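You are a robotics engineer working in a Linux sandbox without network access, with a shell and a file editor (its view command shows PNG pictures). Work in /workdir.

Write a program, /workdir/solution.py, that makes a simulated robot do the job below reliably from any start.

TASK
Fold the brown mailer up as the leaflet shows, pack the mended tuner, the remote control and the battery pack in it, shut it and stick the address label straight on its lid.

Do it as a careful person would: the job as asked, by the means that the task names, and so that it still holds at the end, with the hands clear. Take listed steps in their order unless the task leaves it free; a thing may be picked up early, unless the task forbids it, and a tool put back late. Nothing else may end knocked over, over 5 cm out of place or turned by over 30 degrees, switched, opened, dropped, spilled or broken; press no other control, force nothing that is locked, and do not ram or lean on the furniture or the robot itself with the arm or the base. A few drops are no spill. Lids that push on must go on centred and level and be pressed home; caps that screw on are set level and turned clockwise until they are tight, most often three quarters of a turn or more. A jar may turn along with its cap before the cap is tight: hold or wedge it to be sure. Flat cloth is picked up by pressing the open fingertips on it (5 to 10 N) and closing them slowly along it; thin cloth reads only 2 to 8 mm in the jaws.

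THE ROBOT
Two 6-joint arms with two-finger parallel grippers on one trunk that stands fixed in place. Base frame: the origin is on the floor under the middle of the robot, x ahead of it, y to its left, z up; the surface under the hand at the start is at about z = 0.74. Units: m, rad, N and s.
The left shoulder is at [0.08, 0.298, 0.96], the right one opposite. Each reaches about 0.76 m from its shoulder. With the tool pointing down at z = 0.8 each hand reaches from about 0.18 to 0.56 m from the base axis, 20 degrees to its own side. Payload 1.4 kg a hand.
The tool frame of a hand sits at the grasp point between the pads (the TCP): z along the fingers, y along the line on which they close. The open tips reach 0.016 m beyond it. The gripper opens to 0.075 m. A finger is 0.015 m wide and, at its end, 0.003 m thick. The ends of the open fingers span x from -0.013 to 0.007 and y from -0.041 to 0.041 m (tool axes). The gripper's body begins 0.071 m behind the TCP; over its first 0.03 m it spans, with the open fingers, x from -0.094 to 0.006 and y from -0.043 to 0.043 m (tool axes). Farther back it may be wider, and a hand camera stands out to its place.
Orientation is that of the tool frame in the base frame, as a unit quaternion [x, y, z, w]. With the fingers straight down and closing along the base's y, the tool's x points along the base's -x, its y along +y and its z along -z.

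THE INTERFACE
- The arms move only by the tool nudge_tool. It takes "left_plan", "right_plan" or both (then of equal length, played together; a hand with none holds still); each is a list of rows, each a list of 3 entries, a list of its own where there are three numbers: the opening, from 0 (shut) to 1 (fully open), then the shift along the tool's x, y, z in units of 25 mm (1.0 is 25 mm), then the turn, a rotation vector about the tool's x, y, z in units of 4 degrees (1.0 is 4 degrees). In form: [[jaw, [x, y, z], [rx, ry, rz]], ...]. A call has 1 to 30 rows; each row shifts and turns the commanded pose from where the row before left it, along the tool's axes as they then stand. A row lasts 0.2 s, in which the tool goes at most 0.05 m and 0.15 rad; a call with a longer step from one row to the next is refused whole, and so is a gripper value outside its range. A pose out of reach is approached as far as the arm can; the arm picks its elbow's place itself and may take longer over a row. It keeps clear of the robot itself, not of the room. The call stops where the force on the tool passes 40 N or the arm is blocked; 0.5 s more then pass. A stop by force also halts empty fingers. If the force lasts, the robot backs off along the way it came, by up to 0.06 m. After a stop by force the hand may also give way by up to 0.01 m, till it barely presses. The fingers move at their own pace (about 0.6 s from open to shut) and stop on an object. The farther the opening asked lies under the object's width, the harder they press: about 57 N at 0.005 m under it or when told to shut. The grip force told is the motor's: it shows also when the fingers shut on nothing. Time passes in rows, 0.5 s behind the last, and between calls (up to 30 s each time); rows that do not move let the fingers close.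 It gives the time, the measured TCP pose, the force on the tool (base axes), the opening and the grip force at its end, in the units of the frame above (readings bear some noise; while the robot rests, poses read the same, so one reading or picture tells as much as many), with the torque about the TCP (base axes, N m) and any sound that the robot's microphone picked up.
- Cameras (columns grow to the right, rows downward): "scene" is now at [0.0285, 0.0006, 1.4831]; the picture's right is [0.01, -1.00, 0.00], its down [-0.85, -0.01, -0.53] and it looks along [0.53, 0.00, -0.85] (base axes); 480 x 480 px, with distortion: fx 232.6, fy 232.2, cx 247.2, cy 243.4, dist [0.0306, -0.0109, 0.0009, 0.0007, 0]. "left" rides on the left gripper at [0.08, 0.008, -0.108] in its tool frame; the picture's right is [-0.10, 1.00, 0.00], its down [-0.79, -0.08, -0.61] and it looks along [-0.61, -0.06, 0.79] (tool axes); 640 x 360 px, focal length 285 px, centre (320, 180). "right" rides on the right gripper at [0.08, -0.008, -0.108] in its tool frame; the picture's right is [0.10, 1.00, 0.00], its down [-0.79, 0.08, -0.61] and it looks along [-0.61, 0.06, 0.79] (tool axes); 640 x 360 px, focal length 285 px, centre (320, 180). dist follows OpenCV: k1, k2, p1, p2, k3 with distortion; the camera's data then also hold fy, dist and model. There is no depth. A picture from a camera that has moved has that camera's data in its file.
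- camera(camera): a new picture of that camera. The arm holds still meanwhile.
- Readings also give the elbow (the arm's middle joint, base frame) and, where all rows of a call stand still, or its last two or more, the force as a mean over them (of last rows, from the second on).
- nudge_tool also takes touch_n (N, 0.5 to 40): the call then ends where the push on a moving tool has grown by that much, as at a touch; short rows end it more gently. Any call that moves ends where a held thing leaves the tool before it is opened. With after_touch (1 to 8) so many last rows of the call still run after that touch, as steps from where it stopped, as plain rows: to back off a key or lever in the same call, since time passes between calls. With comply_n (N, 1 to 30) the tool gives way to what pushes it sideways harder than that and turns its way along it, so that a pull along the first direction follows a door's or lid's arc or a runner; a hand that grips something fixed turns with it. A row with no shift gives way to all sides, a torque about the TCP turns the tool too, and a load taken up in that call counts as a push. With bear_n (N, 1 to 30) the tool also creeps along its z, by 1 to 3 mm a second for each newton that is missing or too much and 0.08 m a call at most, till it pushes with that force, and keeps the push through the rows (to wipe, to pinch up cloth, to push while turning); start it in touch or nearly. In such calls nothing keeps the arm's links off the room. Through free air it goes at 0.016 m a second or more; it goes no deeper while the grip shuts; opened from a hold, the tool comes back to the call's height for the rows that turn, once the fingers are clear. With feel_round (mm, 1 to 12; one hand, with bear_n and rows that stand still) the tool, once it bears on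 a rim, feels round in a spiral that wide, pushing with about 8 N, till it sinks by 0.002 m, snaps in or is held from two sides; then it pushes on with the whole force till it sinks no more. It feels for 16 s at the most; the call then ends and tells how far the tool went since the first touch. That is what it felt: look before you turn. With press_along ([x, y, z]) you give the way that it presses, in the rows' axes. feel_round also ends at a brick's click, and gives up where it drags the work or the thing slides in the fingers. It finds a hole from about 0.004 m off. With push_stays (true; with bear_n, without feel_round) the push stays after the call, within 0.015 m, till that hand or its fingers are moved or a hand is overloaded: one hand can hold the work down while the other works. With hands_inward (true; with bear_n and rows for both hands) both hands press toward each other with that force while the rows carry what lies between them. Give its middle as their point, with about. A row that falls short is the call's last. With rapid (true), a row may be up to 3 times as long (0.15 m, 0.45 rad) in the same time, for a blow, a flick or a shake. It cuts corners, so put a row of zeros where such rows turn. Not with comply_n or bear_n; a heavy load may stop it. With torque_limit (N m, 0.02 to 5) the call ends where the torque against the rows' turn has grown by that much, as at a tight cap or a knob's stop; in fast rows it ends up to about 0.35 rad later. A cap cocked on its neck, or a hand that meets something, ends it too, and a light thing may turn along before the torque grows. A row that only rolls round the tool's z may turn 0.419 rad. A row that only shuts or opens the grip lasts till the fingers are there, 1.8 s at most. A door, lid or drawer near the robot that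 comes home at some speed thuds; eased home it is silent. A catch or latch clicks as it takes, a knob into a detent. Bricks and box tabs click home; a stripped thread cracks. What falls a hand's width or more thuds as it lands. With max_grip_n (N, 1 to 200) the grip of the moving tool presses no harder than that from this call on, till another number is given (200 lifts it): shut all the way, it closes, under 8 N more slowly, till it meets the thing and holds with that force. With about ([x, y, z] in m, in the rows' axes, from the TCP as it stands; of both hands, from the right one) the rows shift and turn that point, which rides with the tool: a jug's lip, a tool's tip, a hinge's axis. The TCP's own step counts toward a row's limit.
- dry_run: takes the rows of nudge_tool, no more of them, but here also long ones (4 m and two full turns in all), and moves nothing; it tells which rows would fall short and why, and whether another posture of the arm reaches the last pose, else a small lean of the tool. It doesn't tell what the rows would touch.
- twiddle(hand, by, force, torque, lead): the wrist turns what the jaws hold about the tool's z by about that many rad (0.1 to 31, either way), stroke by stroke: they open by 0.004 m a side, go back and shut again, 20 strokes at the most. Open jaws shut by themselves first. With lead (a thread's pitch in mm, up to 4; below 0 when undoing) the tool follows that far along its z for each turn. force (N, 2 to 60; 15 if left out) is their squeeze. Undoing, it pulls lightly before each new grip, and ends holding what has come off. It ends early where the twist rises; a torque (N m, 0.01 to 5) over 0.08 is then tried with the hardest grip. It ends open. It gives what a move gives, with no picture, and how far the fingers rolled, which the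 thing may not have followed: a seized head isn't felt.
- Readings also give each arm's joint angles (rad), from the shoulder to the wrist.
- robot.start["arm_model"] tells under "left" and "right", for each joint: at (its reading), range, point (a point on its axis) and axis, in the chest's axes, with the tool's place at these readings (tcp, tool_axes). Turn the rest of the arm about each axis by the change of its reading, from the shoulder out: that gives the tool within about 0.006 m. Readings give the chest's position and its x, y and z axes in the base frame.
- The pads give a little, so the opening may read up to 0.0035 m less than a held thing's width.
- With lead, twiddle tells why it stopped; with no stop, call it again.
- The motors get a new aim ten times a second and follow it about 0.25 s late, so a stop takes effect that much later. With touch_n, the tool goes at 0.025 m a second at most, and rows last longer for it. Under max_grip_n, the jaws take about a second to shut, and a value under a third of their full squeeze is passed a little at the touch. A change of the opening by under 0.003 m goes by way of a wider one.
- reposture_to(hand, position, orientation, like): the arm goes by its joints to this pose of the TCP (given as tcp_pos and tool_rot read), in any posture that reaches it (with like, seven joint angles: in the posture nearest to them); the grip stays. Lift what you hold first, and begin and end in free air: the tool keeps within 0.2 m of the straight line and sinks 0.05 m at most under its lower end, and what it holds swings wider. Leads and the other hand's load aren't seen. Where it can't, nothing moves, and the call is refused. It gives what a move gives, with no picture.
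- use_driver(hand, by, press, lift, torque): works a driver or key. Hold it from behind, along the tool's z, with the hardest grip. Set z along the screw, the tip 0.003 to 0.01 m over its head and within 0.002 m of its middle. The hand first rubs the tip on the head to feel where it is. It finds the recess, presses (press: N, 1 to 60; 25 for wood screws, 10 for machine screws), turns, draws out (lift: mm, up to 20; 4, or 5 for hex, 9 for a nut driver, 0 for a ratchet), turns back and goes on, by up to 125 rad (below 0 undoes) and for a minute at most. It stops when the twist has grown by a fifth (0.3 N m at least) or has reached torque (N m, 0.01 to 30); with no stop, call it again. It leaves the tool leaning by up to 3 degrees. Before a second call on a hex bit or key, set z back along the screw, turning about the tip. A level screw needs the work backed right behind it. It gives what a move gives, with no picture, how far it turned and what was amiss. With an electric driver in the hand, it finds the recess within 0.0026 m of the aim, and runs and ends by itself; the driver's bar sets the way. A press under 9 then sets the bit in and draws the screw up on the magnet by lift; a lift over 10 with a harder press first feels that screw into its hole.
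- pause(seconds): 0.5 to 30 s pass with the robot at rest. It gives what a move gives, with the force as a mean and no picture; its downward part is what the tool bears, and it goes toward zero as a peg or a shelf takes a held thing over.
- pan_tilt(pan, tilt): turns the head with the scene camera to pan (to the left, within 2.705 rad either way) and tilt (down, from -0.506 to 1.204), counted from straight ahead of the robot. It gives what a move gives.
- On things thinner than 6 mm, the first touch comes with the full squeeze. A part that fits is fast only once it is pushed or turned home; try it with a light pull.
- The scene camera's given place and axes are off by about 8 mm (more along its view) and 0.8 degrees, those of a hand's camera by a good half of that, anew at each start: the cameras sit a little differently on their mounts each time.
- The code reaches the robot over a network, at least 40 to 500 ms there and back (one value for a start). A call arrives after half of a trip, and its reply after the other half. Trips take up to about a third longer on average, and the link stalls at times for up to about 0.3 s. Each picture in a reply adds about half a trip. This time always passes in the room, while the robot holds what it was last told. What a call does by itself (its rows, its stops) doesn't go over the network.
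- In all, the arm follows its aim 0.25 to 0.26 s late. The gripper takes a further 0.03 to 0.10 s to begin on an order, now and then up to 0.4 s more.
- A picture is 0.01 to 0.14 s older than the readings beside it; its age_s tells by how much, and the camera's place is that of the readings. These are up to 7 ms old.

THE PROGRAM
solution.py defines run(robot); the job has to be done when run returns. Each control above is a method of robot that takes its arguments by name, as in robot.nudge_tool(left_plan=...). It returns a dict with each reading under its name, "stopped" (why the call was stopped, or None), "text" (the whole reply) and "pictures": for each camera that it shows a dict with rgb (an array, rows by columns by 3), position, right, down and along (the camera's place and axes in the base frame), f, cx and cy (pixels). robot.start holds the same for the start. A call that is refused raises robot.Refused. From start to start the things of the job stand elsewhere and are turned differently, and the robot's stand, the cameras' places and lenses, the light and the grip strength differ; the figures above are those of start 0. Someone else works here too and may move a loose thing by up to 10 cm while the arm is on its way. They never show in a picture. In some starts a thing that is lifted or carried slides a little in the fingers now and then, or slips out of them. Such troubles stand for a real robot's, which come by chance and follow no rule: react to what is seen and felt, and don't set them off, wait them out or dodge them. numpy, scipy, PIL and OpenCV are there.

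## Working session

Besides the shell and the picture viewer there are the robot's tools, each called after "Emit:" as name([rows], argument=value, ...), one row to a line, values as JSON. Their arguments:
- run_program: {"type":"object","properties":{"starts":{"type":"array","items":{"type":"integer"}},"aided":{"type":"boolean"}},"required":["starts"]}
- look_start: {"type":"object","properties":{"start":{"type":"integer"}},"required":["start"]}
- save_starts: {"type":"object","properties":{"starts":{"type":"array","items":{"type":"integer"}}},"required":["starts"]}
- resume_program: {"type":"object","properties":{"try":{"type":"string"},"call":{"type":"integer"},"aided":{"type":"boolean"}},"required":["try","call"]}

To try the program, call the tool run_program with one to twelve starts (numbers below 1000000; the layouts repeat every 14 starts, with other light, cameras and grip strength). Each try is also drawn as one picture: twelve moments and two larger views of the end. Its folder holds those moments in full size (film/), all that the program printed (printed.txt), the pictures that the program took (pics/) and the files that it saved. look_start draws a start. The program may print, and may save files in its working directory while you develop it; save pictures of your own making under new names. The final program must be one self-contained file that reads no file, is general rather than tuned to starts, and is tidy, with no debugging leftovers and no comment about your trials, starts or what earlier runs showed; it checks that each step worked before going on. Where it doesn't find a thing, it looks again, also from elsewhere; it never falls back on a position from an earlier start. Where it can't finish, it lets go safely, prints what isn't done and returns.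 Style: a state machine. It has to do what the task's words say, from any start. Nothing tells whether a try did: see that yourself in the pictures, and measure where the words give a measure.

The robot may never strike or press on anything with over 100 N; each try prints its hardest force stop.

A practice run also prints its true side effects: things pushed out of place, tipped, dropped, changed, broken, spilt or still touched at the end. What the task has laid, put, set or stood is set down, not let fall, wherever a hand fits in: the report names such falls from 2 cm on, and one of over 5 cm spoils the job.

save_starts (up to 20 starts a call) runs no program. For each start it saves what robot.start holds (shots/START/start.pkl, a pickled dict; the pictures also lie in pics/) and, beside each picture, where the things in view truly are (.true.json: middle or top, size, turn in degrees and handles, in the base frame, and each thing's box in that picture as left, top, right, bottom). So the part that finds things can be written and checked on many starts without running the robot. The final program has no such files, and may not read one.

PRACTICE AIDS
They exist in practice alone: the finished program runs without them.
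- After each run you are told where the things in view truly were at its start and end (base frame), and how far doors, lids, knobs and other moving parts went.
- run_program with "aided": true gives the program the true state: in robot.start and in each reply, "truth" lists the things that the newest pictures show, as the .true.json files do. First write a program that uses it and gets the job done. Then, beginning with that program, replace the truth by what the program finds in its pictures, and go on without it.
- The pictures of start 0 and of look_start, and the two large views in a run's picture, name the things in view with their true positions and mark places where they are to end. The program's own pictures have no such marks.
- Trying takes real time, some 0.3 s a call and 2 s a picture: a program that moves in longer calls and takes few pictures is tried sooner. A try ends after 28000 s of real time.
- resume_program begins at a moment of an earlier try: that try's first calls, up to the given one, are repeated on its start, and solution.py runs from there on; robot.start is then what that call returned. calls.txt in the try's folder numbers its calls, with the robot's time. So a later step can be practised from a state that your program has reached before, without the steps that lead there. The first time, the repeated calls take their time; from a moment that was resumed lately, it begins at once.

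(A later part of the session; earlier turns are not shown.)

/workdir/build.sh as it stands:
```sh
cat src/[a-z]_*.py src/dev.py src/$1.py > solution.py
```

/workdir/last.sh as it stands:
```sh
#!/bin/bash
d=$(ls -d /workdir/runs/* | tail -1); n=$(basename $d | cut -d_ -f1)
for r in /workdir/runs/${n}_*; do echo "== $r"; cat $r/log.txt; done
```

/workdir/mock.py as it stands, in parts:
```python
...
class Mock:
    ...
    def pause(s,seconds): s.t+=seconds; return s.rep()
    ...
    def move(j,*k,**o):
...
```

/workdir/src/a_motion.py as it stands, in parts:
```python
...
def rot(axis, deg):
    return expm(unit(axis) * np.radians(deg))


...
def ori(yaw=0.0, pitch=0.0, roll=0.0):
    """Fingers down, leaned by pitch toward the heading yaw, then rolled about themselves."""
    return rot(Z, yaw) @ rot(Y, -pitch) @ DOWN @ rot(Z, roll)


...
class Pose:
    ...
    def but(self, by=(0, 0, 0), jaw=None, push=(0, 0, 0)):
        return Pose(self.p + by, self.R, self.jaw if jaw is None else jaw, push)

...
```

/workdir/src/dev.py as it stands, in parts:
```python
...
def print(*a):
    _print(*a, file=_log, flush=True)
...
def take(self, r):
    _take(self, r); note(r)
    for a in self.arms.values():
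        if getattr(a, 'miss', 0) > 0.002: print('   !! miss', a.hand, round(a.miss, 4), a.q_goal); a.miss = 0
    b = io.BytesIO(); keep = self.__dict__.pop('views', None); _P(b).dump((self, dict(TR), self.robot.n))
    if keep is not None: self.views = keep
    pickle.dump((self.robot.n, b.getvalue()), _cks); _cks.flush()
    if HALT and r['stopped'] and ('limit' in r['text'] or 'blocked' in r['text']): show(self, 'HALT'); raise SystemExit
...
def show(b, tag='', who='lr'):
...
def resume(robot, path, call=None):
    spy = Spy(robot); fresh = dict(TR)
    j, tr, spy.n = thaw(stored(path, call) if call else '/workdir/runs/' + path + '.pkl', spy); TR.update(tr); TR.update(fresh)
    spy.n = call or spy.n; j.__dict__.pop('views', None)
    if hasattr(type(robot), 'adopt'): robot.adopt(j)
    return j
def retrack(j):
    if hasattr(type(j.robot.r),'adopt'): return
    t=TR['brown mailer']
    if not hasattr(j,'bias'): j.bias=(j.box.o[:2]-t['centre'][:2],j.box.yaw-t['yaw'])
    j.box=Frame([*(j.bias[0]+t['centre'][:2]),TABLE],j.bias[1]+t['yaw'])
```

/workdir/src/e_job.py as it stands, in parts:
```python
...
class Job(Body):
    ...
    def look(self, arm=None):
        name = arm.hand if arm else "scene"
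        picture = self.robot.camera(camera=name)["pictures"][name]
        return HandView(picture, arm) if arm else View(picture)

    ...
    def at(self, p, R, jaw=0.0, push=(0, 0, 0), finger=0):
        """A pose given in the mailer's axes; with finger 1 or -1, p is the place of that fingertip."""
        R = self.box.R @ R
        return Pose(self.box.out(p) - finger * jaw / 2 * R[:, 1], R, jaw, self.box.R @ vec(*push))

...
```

Emit:
resume_program(try="053_start12", call=159, aided=true)

```text
start 12: the program ran to its end; ended at 386 s after 16 calls; force stops 0; side effects: parcel left front ear is still touched; parcel left back ear is still touched; picture: runs/054_start12/film.png
truly, at the start (base frame, m): brown mailer middle [0.362, -0.005, 0.741], turned -93.0 degrees; mended tuner middle [0.496, 0.295, 0.749], turned -1.0 degrees; brown mailer inside top [0.366, -0.006, 0.743], turned -93.0 degrees; remote control middle [0.332, 0.303, 0.748], turned -89.0 degrees; battery pack middle [0.663, 0.245, 0.748], turned -66.0 degrees; address label middle [0.358, -0.433, 0.815], turned -68.0 degrees; brown mailer left inner wall middle [0.374, 0.213, 0.741], turned to 0.0 degrees (shut 90.0, open 0.0); brown mailer left wall top middle [0.372, 0.174, 0.741], turned to 0.0 degrees (shut 90.0, open 0.0); brown mailer right outer wall middle [0.354, -0.145, 0.741], turned to 0.0 degrees (shut 90.0, open 0.0); brown mailer right front ear middle [0.256, -0.129, 0.741], turned to -0.0 degrees (shut 90.0, open 0.0); brown mailer left outer wall middle [0.37, 0.134, 0.741], turned to 0.0 degrees (shut 90.0, open 0.0); brown mailer right wall top middle [0.352, -0.185, 0.741], turned to 0.0 degrees (shut 90.0, open 0.0); brown mailer front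 wall middle [0.262, 0.0, 0.741], turned to 0.0 degrees (shut 90.0, open 0.0); brown mailer left front ear middle [0.27, 0.129, 0.741], turned to -0.0 degrees (shut 90.0, open 0.0); brown mailer right inner wall middle [0.35, -0.224, 0.741], turned to 0.0 degrees (shut 90.0, open 0.0); brown mailer right back ear middle [0.454, -0.14, 0.741], turned to 0.0 degrees (shut 90.0, open 0.0)
truly, at the end (base frame, m): brown mailer middle [0.428, 0.001, 0.741], turned -94.0 degrees; mended tuner middle [0.496, 0.295, 0.749], turned -1.0 degrees; brown mailer inside top [0.432, 0.0, 0.743], turned -94.0 degrees; remote control middle [0.332, 0.303, 0.748], turned -89.0 degrees; battery pack middle [0.663, 0.245, 0.748], turned -66.0 degrees; brown mailer right front ear middle [0.385, -0.096, 0.777], turned to 89.6 degrees (shut 90.0, open 0.0); brown mailer right outer wall middle [0.42, -0.103, 0.778], turned to 89.7 degrees (shut 90.0, open 0.0); brown mailer right inner wall middle [0.421, -0.095, 0.78], turned to 99.5 degrees (shut 90.0, open 0.0); brown mailer left back ear middle [0.471, 0.097, 0.777], turned to 92.1 degrees (shut 90.0, open 0.0); brown mailer left front ear middle [0.4, 0.102, 0.777], turned to 92.3 degrees (shut 90.0, open 0.0); brown mailer right wall top middle [0.42, -0.099, 0.815], turned to 79.9 degrees (shut 90.0, open 0.0); brown mailer left outer wall middle [0.438, 0.14, 0.744], turned to 3.6 degrees (shut 90.0, open 0.0); brown mailer left wall top middle [0.441, 0.18, 0.746], turned to 0.1 degrees (shut 90.0, open 0.0); brown mailer back wall middle [0.492, -0.004, 0.778], turned to 89.1 degrees (shut 90.0, open 0.0); brown mailer front wall middle [0.363, 0.006, 0.778], turned to 88.9 degrees (shut 90.0, open 0.0); brown mailer left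 inner wall middle [0.444, 0.219, 0.749], turned to 0.0 degrees (shut 90.0, open 0.0)
truly, parts that move: brown mailer left inner wall turns from 90 (shut) to 0 (open) degrees: 0 at the start, 0 to 0 on the way, 0 at the end; brown mailer left wall top turns from 90 (shut) to 0 (open) degrees: 0 at the start, 0 to 0.1 on the way, 0.1 at the end; brown mailer right outer wall turns from 90 (shut) to 0 (open) degrees: 0 at the start, 0 to 90.4 on the way, 89.7 at the end; brown mailer right front ear turns from 90 (shut) to 0 (open) degrees: -0 at the start, -0 to 171.9 on the way, 89.6 at the end; brown mailer left outer wall turns from 90 (shut) to 0 (open) degrees: 0 at the start, 0 to 16.1 on the way, 3.6 at the end; brown mailer right wall top turns from 90 (shut) to 0 (open) degrees: 0 at the start, -0.2 to 99.7 on the way, 79.9 at the end; brown mailer front wall turns from 90 (shut) to 0 (open) degrees: 0 at the start, 0 to 90.4 on the way, 88.9 at the end; brown mailer left front ear turns from 90 (shut) to 0 (open) degrees: -0 at the start, -0 to 92.3 on the way, 92.3 at the end
```

```bash
cd /workdir && bash last.sh
```

```text
== /workdir/runs/054_start12
   !! miss right 0.0033 [-0.2522  0.396   1.9484  0.4674  0.9854 -0.0107]
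#161 361s leaned: box(432,-20,770) y-2 t16 F=89 B=89 lfe=89 lbe=89 lo=16 lw=1 | l(11,105,11)e(-1,2,-2)r(0,0,1)F(5,-3,6) r(31,-267,98)e(0,-1,-2)r(0,0,-0)F(4,-3,-2)
#163 364s under: box(433,-20,771) y-2 t16 F=89 B=89 lfe=89 lbe=89 lo=16 | l(10,105,10)e(-2,2,-2)r(0,1,1)F(5,-1,6) r(18,-225,47)e(-2,-0,-3)r(-0,1,-0)F(-0,-1,2)
#164 366s 10: box(428,-18,757) y-4 t9 B=89 lfe=89 lbe=89 rbe=88 lo=9 ro=8 rt=8 ri=8 | l(10,107,11)e(-2,4,-1)r(2,1,-1)F(-3,3,16) r(6,-190,39)e(6,-5,-3)r(-1,-1,-1)F(1,-5,4)
#165 368s 42: box(427,-19,741) y-4 t0 B=89 lfe=90 rfe=89 lbe=90 rbe=88 lo=4 ro=38 rt=2 ri=1 | l(12,98,11)e(-2,4,-1)r(1,1,-0)F(-6,6,15) r(5,-168,46)e(9,-6,5)r(0,-1,-1)F(2,-6,3)
#166 370s 75: box(422,-12,742) y-5 t0 lfe=91 rfe=89 lbe=91 rbe=88 lo=4 ro=72 rt=1 ri=-3 rw=1 | l(7,103,10)e(-5,3,-2)r(0,1,0)F(3,-0,6) r(-10,-121,59)e(-0,2,5)r(1,0,1)F(1,-2,1)
#167 372s 40: box(426,-7,743) y-5 t1 lfe=92 rfe=90 lbe=91 rbe=90 lo=4 ro=90 rt=10 rw=1 | l(9,107,11)e(-3,6,-1)r(-0,1,0)F(2,2,8) r(-12,-105,63)e(-2,-14,-19)r(-3,5,-4)F(2,-8,-6)
#168 374s (90, 70) w0.0612: box(428,1,741) y-4 t0 lfe=92 rfe=93 lbe=92 rbe=92 lo=4 ro=90 rt=59 ri=10 rw=1 | l(9,102,10)e(-3,13,-2)r(1,1,2)F(2,3,9) r(-4,-84,75)e(6,-2,-0)r(-1,-1,-1)F(0,-2,-1)
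#169 377s (90, 95) w0.0568: box(428,1,741) y-4 t0 lfe=92 rfe=90 lbe=92 rbe=90 lo=4 ro=90 rt=83 ri=10 rw=1 | l(9,102,10)e(-3,13,-2)r(1,1,2)F(3,2,7) r(-6,-71,67)e(4,7,3)r(1,-0,0)F(-2,-3,2)
#170 379s (90, 120) w0.0519: box(428,1,741) y-4 t0 F=89 lfe=92 rfe=90 lbe=92 rbe=90 lo=4 ro=90 rt=100 ri=16 | l(9,102,10)e(-4,13,-2)r(1,2,1)F(2,2,8) r(-6,-70,54)e(4,9,3)r(2,-0,0)F(-1,-3,3)
#171 381s (90, 150) w0.0352: box(428,1,741) y-4 t0 F=89 lfe=92 rfe=90 lbe=92 rbe=90 lo=4 ro=90 rt=99 ri=52 | l(9,102,10)e(-4,13,-2)r(1,2,1)F(3,2,7) r(-5,-82,39)e(5,6,2)r(1,-1,-0)F(-3,-5,3)
#172 383s (90, 180) w0.0143: box(428,1,741) y-4 t0 F=89 lfe=92 rfe=90 lbe=92 rbe=90 lo=4 ro=90 rt=73 ri=98 | l(9,102,10)e(-3,13,-2)r(0,1,2)F(4,2,6) r(-5,-87,40)e(5,12,11)r(3,-1,0)F(0,0,6)
#173 384s shut 0.0088: box(428,1,741) y-4 t0 F=89 lfe=92 rfe=90 lbe=92 rbe=90 lo=4 ro=90 rt=78 ri=102 | l(9,101,10)e(-3,13,-2)r(0,1,2)F(3,2,7) r(-6,-91,40)e(4,8,10)r(2,-0,0)F(3,3,3)
#174 386s open 0.0398: box(428,1,741) y-4 t0 B=89 lfe=92 rfe=90 lbe=92 rbe=90 lo=4 ro=90 rt=80 ri=100 | l(9,102,10)e(-4,13,-2)r(0,1,2)F(3,2,8) r(-12,-103,27)e(-2,-4,-3)r(-0,1,-0)F(1,-0,1)
```

```bash
cd /workdir
cat > src/exp34.py <<'E'
def side(s,lean,pitch): return rot(X,-s*lean)@ori(0,pitch)
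def run(robot):
    j=resume(robot,'054_start12',174)
    L,R=j.left,j.right;retrack(j)
    def P(z,jaw,down=0): return j.at((0.035,-0.0995,z),side(-1,0,35),jaw,(0,0,-down))
    j.move({R:P(0.03,0.03)},speed=0.05)
    for d in (4,10,18):
        j.move({R:P(0.018,0.03,d)},speed=0.025);show(j,f'{d}')
    j.move({R:P(0.018,0.0,18)},rest=4,max_grip_n=200);show(j,f'squeeze {R.width}')
    j.move({R:P(0.018,0.03,18)},rest=3);show(j,f'open {R.width}')
    j.move({R:P(0.11,0.03)},speed=0.08);show(j,'off');print(j.reply['text'],list(j.reply))
    j.move({L:L.goal.but(jaw=0.04)},rest=3);j.move({L:L.goal.but(0.1*Z)});j.look();show(j,'free')
    j.take(j.robot.pause(seconds=20));j.look();show(j,'later')
E
bash build.sh exp34 && python3 mock.py 12
```

```text
time 40 calls 9
```

Emit:
resume_program(try="054_start12", call=174, aided=true)

```text
start 12: the program ran to its end; ended at 425 s after 12 calls; force stops 0; side effects: parcel flap is still touched; picture: runs/055_start12/film.png
truly, at the start (base frame, m): brown mailer middle [0.362, -0.005, 0.741], turned -93.0 degrees; mended tuner middle [0.496, 0.295, 0.749], turned -1.0 degrees; brown mailer inside top [0.366, -0.006, 0.743], turned -93.0 degrees; remote control middle [0.332, 0.303, 0.748], turned -89.0 degrees; battery pack middle [0.663, 0.245, 0.748], turned -66.0 degrees; address label middle [0.358, -0.433, 0.815], turned -68.0 degrees; brown mailer left inner wall middle [0.374, 0.213, 0.741], turned to 0.0 degrees (shut 90.0, open 0.0); brown mailer left wall top middle [0.372, 0.174, 0.741], turned to 0.0 degrees (shut 90.0, open 0.0); brown mailer right outer wall middle [0.354, -0.145, 0.741], turned to 0.0 degrees (shut 90.0, open 0.0); brown mailer right front ear middle [0.256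, -0.129, 0.741], turned to -0.0 degrees (shut 90.0, open 0.0); brown mailer left outer wall middle [0.37, 0.134, 0.741], turned to 0.0 degrees (shut 90.0, open 0.0); brown mailer right wall top middle [0.352, -0.185, 0.741], turned to 0.0 degrees (shut 90.0, open 0.0); brown mailer front wall middle [0.262, 0.0, 0.741], turned to 0.0 degrees (shut 90.0, open 0.0); brown mailer left front ear middle [0.27, 0.129, 0.741], turned to -0.0 degrees (shut 90.0, open 0.0); brown mailer right inner wall middle [0.35, -0.224, 0.741], turned to 0.0 degrees (shut 90.0, open 0.0); brown mailer right back ear middle [0.454, -0.14, 0.741], turned to 0.0 degrees (shut 90.0, open 0.0)
truly, at the end (base frame, m): brown mailer middle [0.424, -0.008, 0.742], turned -94.0 degrees; mended tuner middle [0.496, 0.295, 0.749], turned -1.0 degrees; brown mailer inside top [0.428, -0.008, 0.743], turned -94.0 degrees; remote control middle [0.332, 0.303, 0.748], turned -89.0 degrees; battery pack middle [0.663, 0.245, 0.748], turned -66.0 degrees; address label middle [0.358, -0.433, 0.815], turned -68.0 degrees; brown mailer right lid wing middle [0.487, -0.132, 0.877], turned to -1.2 degrees (shut 90.0, open 0.0); brown mailer right wall top middle [0.417, -0.108, 0.815], turned to 89.1 degrees (shut 90.0, open 0.0); brown mailer left lid wing middle [0.503, 0.106, 0.877], turned to 1.0 degrees (shut 90.0, open 0.0); brown mailer right inner wall middle [0.417, -0.104, 0.779], turned to 90.4 degrees (shut 90.0, open 0.0); brown mailer right outer wall middle [0.416, -0.111, 0.778], turned to 89.6 degrees (shut 90.0, open 0.0); brown mailer left back ear middle [0.47, 0.095, 0.779], turned to 77.4 degrees (shut 90.0, open 0.0); brown mailer left front ear middle [0.392, 0.103, 0.779], turned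 to 73.1 degrees (shut 90.0, open 0.0); brown mailer lid middle [0.495, -0.013, 0.877], turned to 1.5 degrees (shut 90.0, open 0.0); brown mailer back wall middle [0.49, -0.012, 0.778], turned to 86.1 degrees (shut 90.0, open 0.0); brown mailer left outer wall middle [0.434, 0.132, 0.743], turned to 2.8 degrees (shut 90.0, open 0.0)
truly, parts that move: brown mailer left inner wall turns from 90 (shut) to 0 (open) degrees: 0 at the start, 0 to 0 on the way, 0 at the end; brown mailer left wall top turns from 90 (shut) to 0 (open) degrees: 0 at the start, 0 to 0.1 on the way, 0.1 at the end; brown mailer right outer wall turns from 90 (shut) to 0 (open) degrees: 0 at the start, 0 to 90.4 on the way, 89.6 at the end; brown mailer right front ear turns from 90 (shut) to 0 (open) degrees: -0 at the start, -0 to 92.6 on the way, 89.5 at the end; brown mailer left outer wall turns from 90 (shut) to 0 (open) degrees: 0 at the start, 0 to 16.1 on the way, 2.8 at the end; brown mailer right wall top turns from 90 (shut) to 0 (open) degrees: 0 at the start, -0.2 to 99.7 on the way, 89.1 at the end; brown mailer front wall turns from 90 (shut) to 0 (open) degrees: 0 at the start, 0 to 89.2 on the way, 88.9 at the end; brown mailer left front ear turns from 90 (shut) to 0 (open) degrees: -0 at the start, -0 to 92.3 on the way, 73.1 at the end
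```

```bash
cd /workdir && bash last.sh
```

```text
== /workdir/runs/055_start12
   !! heard: click, click
#176 390s 4: box(428,1,741) y-4 t0 B=89 lfe=92 rfe=90 lbe=92 rbe=90 lo=4 ro=90 rt=80 ri=99 | l(9,93,10)e(-3,13,-2)r(0,1,1)F(4,1,6) r(25,-104,14)e(-10,-5,-4)r(-1,2,1)F(-4,-0,10)
#177 392s 10: box(428,1,741) y-4 t0 B=89 lfe=92 rfe=90 lbe=92 rbe=90 lo=4 ro=90 rt=86 ri=94 | l(9,93,10)e(-3,13,-2)r(0,1,1)F(2,2,6) r(23,-104,11)e(-12,-5,-7)r(-1,3,1)F(-1,1,14)
#178 394s 18: box(428,1,741) y-4 t0 B=89 lfe=92 rfe=90 lbe=92 rbe=90 lo=4 ro=90 rt=91 ri=88 | l(9,93,10)e(-3,13,-2)r(0,1,1)F(3,2,7) r(19,-105,8)e(-16,-5,-10)r(-1,4,1)F(1,2,22)
#179 396s squeeze 0.0088: box(427,-1,741) y-4 t0 B=89 lfe=92 rfe=90 lbe=92 rbe=90 lo=4 ro=90 rt=92 ri=88 | l(9,91,10)e(-3,11,-2)r(0,1,1)F(3,2,8) r(17,-103,7)e(-18,-3,-11)r(-0,5,2)F(-1,-1,22)
#180 398s open 0.0295: box(427,-2,741) y-4 t0 B=89 lfe=92 rfe=90 lbe=92 rbe=90 lo=4 ro=90 rt=92 ri=87 | l(9,91,10)e(-3,11,-2)r(0,1,1)F(2,1,7) r(17,-97,7)e(-18,3,-11)r(0,5,2)F(0,3,22)
#181 400s off: box(423,-8,742) y-6 t0 lfe=92 rfe=90 lbe=91 rbe=90 lo=4 ro=90 rt=89 ri=90 rw=-1 | l(8,85,10)e(-5,4,-2)r(-0,1,0)F(2,-1,6) r(32,-100,107)e(-3,-1,-3)r(-0,1,1)F(-2,-1,-3)
t: 400.3
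left_tcp_pos: [0.4356, 0.088, 0.7596]
left_tool_rot: [0.009, 0.953, -0.004, 0.303]
left_ft_force: [1.8, -0.8, 5.9]
left_torque: [0.02, 0.09, 0.1]
left_gripper_width: 0.0022
left_gripper_force: 50.0
left_joint angles: [0.588, 0.627, 0.0, 2.035, -0.061, 1.885, 0.482]
left_elbow: [0.2051, 0.203, 1.174]
right_tcp_pos: [0.4391, -0.0991, 0.8613]
right_tool_rot: [0.032, 0.958, 0.017, 0.285]
right_ft_force: [-2.0, -0.4, -3.0]
right_torque: [0.06, -0.04, 0.03]
right_gripper_width: 0.0297
right_gripper_force: 0.1
right_joint angles: [0.541, 0.382, 0.0, 1.908, 0.333, 1.843, 0.536]
right_elbow: [0.162, -0.2391, 1.205]
right joints allow a turn about the tool's z of: [1.571, -2.618]
chest position: [-0.0001, -0.0001, 0.9599]
chest axes: [[1.0, 0.0, 0.0001], [0.0, 1.0, 0.0], [-0.0001, 0.0, 1.0]]
head pan, tilt: [-0.002, 1.052] ['stopped', 'text', 't', 'left_tcp_pos', 'left_tool_rot', 'left_ft_force', 'left_torque', 'left_gripper_width', 'left_gripper_force', 'left_joint angles', 'left_elbow', 'right_tcp_pos', 'right_tool_rot', 'right_ft_force', 'right_torque', 'right_gripper_width', 'right_gripper_force', 'right_joint angles', 'right_elbow', "right joints allow a turn about the tool's z of", 'chest position', 'chest axes', 'head pan, tilt', 'truth', 'pictures']
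#184 404s free: box(423,-7,741) y-5 t0 Lid=2 lfe=73 lbe=78 rbe=90 lo=3 ro=90 rt=89 ri=90 lw=1 rw=-1 B~87 | l(14,81,111)e(1,1,-1)r(0,0,-0)F(0,1,-2) r(33,-100,108)e(-2,-1,-2)r(-1,1,0)F(-0,-1,-2)
#186 425s later: box(424,-8,742) y-4 t0 B=86 Lid=2 lfe=73 lbe=77 rbe=90 ro=90 rt=89 ri=90 lw=1 rw=-1 | l(15,79,114)e(3,-2,2)r(0,-0,-0)F(-0,0,-2) r(36,-100,111)e(1,-0,1)r(-0,0,0)F(1,0,-2)
```

```bash
cd /workdir && ls src && wc -l src/*.py && cat last.sh build.sh
```

```text
a_motion.py
b_cam.py
c_blank.py
d_mailer.py
dev.py
e_job.py
exp1.py
exp10.py
exp11.py
exp12.py
exp13.py
exp14.py
exp15.py
exp16.py
exp17.py
exp18.py
exp19.py
exp2.py
exp20.py
exp21.py
exp22.py
exp23.py
exp24.py
exp25.py
exp26.py
exp27.py
exp28.py
exp29.py
exp3.py
exp30.py
exp31.py
exp32.py
exp33.py
exp34.py
exp4.py
exp5.py
exp6.py
exp7.py
exp8.py
exp9.py
kin.py
  243 src/a_motion.py
   43 src/b_cam.py
  215 src/c_blank.py
   50 src/d_mailer.py
   87 src/dev.py
  106 src/e_job.py
   52 src/exp1.py
   29 src/exp10.py
   26 src/exp11.py
   16 src/exp12.py
   15 src/exp13.py
   16 src/exp14.py
   15 src/exp15.py
   28 src/exp16.py
   20 src/exp17.py
   12 src/exp18.py
   21 src/exp19.py
   54 src/exp2.py
   26 src/exp20.py
   22 src/exp21.py
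   18 src/exp22.py
   29 src/exp23.py
   14 src/exp24.py
   25 src/exp25.py
   26 src/exp26.py
   22 src/exp27.py
   15 src/exp28.py
   31 src/exp29.py
   23 src/exp3.py
   10 src/exp30.py
   11 src/exp31.py
   23 src/exp32.py
   33 src/exp33.py
   13 src/exp34.py
   30 src/exp4.py
   37 src/exp5.py
   28 src/exp6.py
   13 src/exp7.py
   32 src/exp8.py
   12 src/exp9.py
   45 src/kin.py
 1586 total
#!/bin/bash
d=$(ls -d /workdir/runs/* | tail -1); n=$(basename $d | cut -d_ -f1)
for r in /workdir/runs/${n}_*; do echo "== $r"; cat $r/log.txt; done
cat src/[a-z]_*.py src/dev.py src/$1.py > solution.py
```

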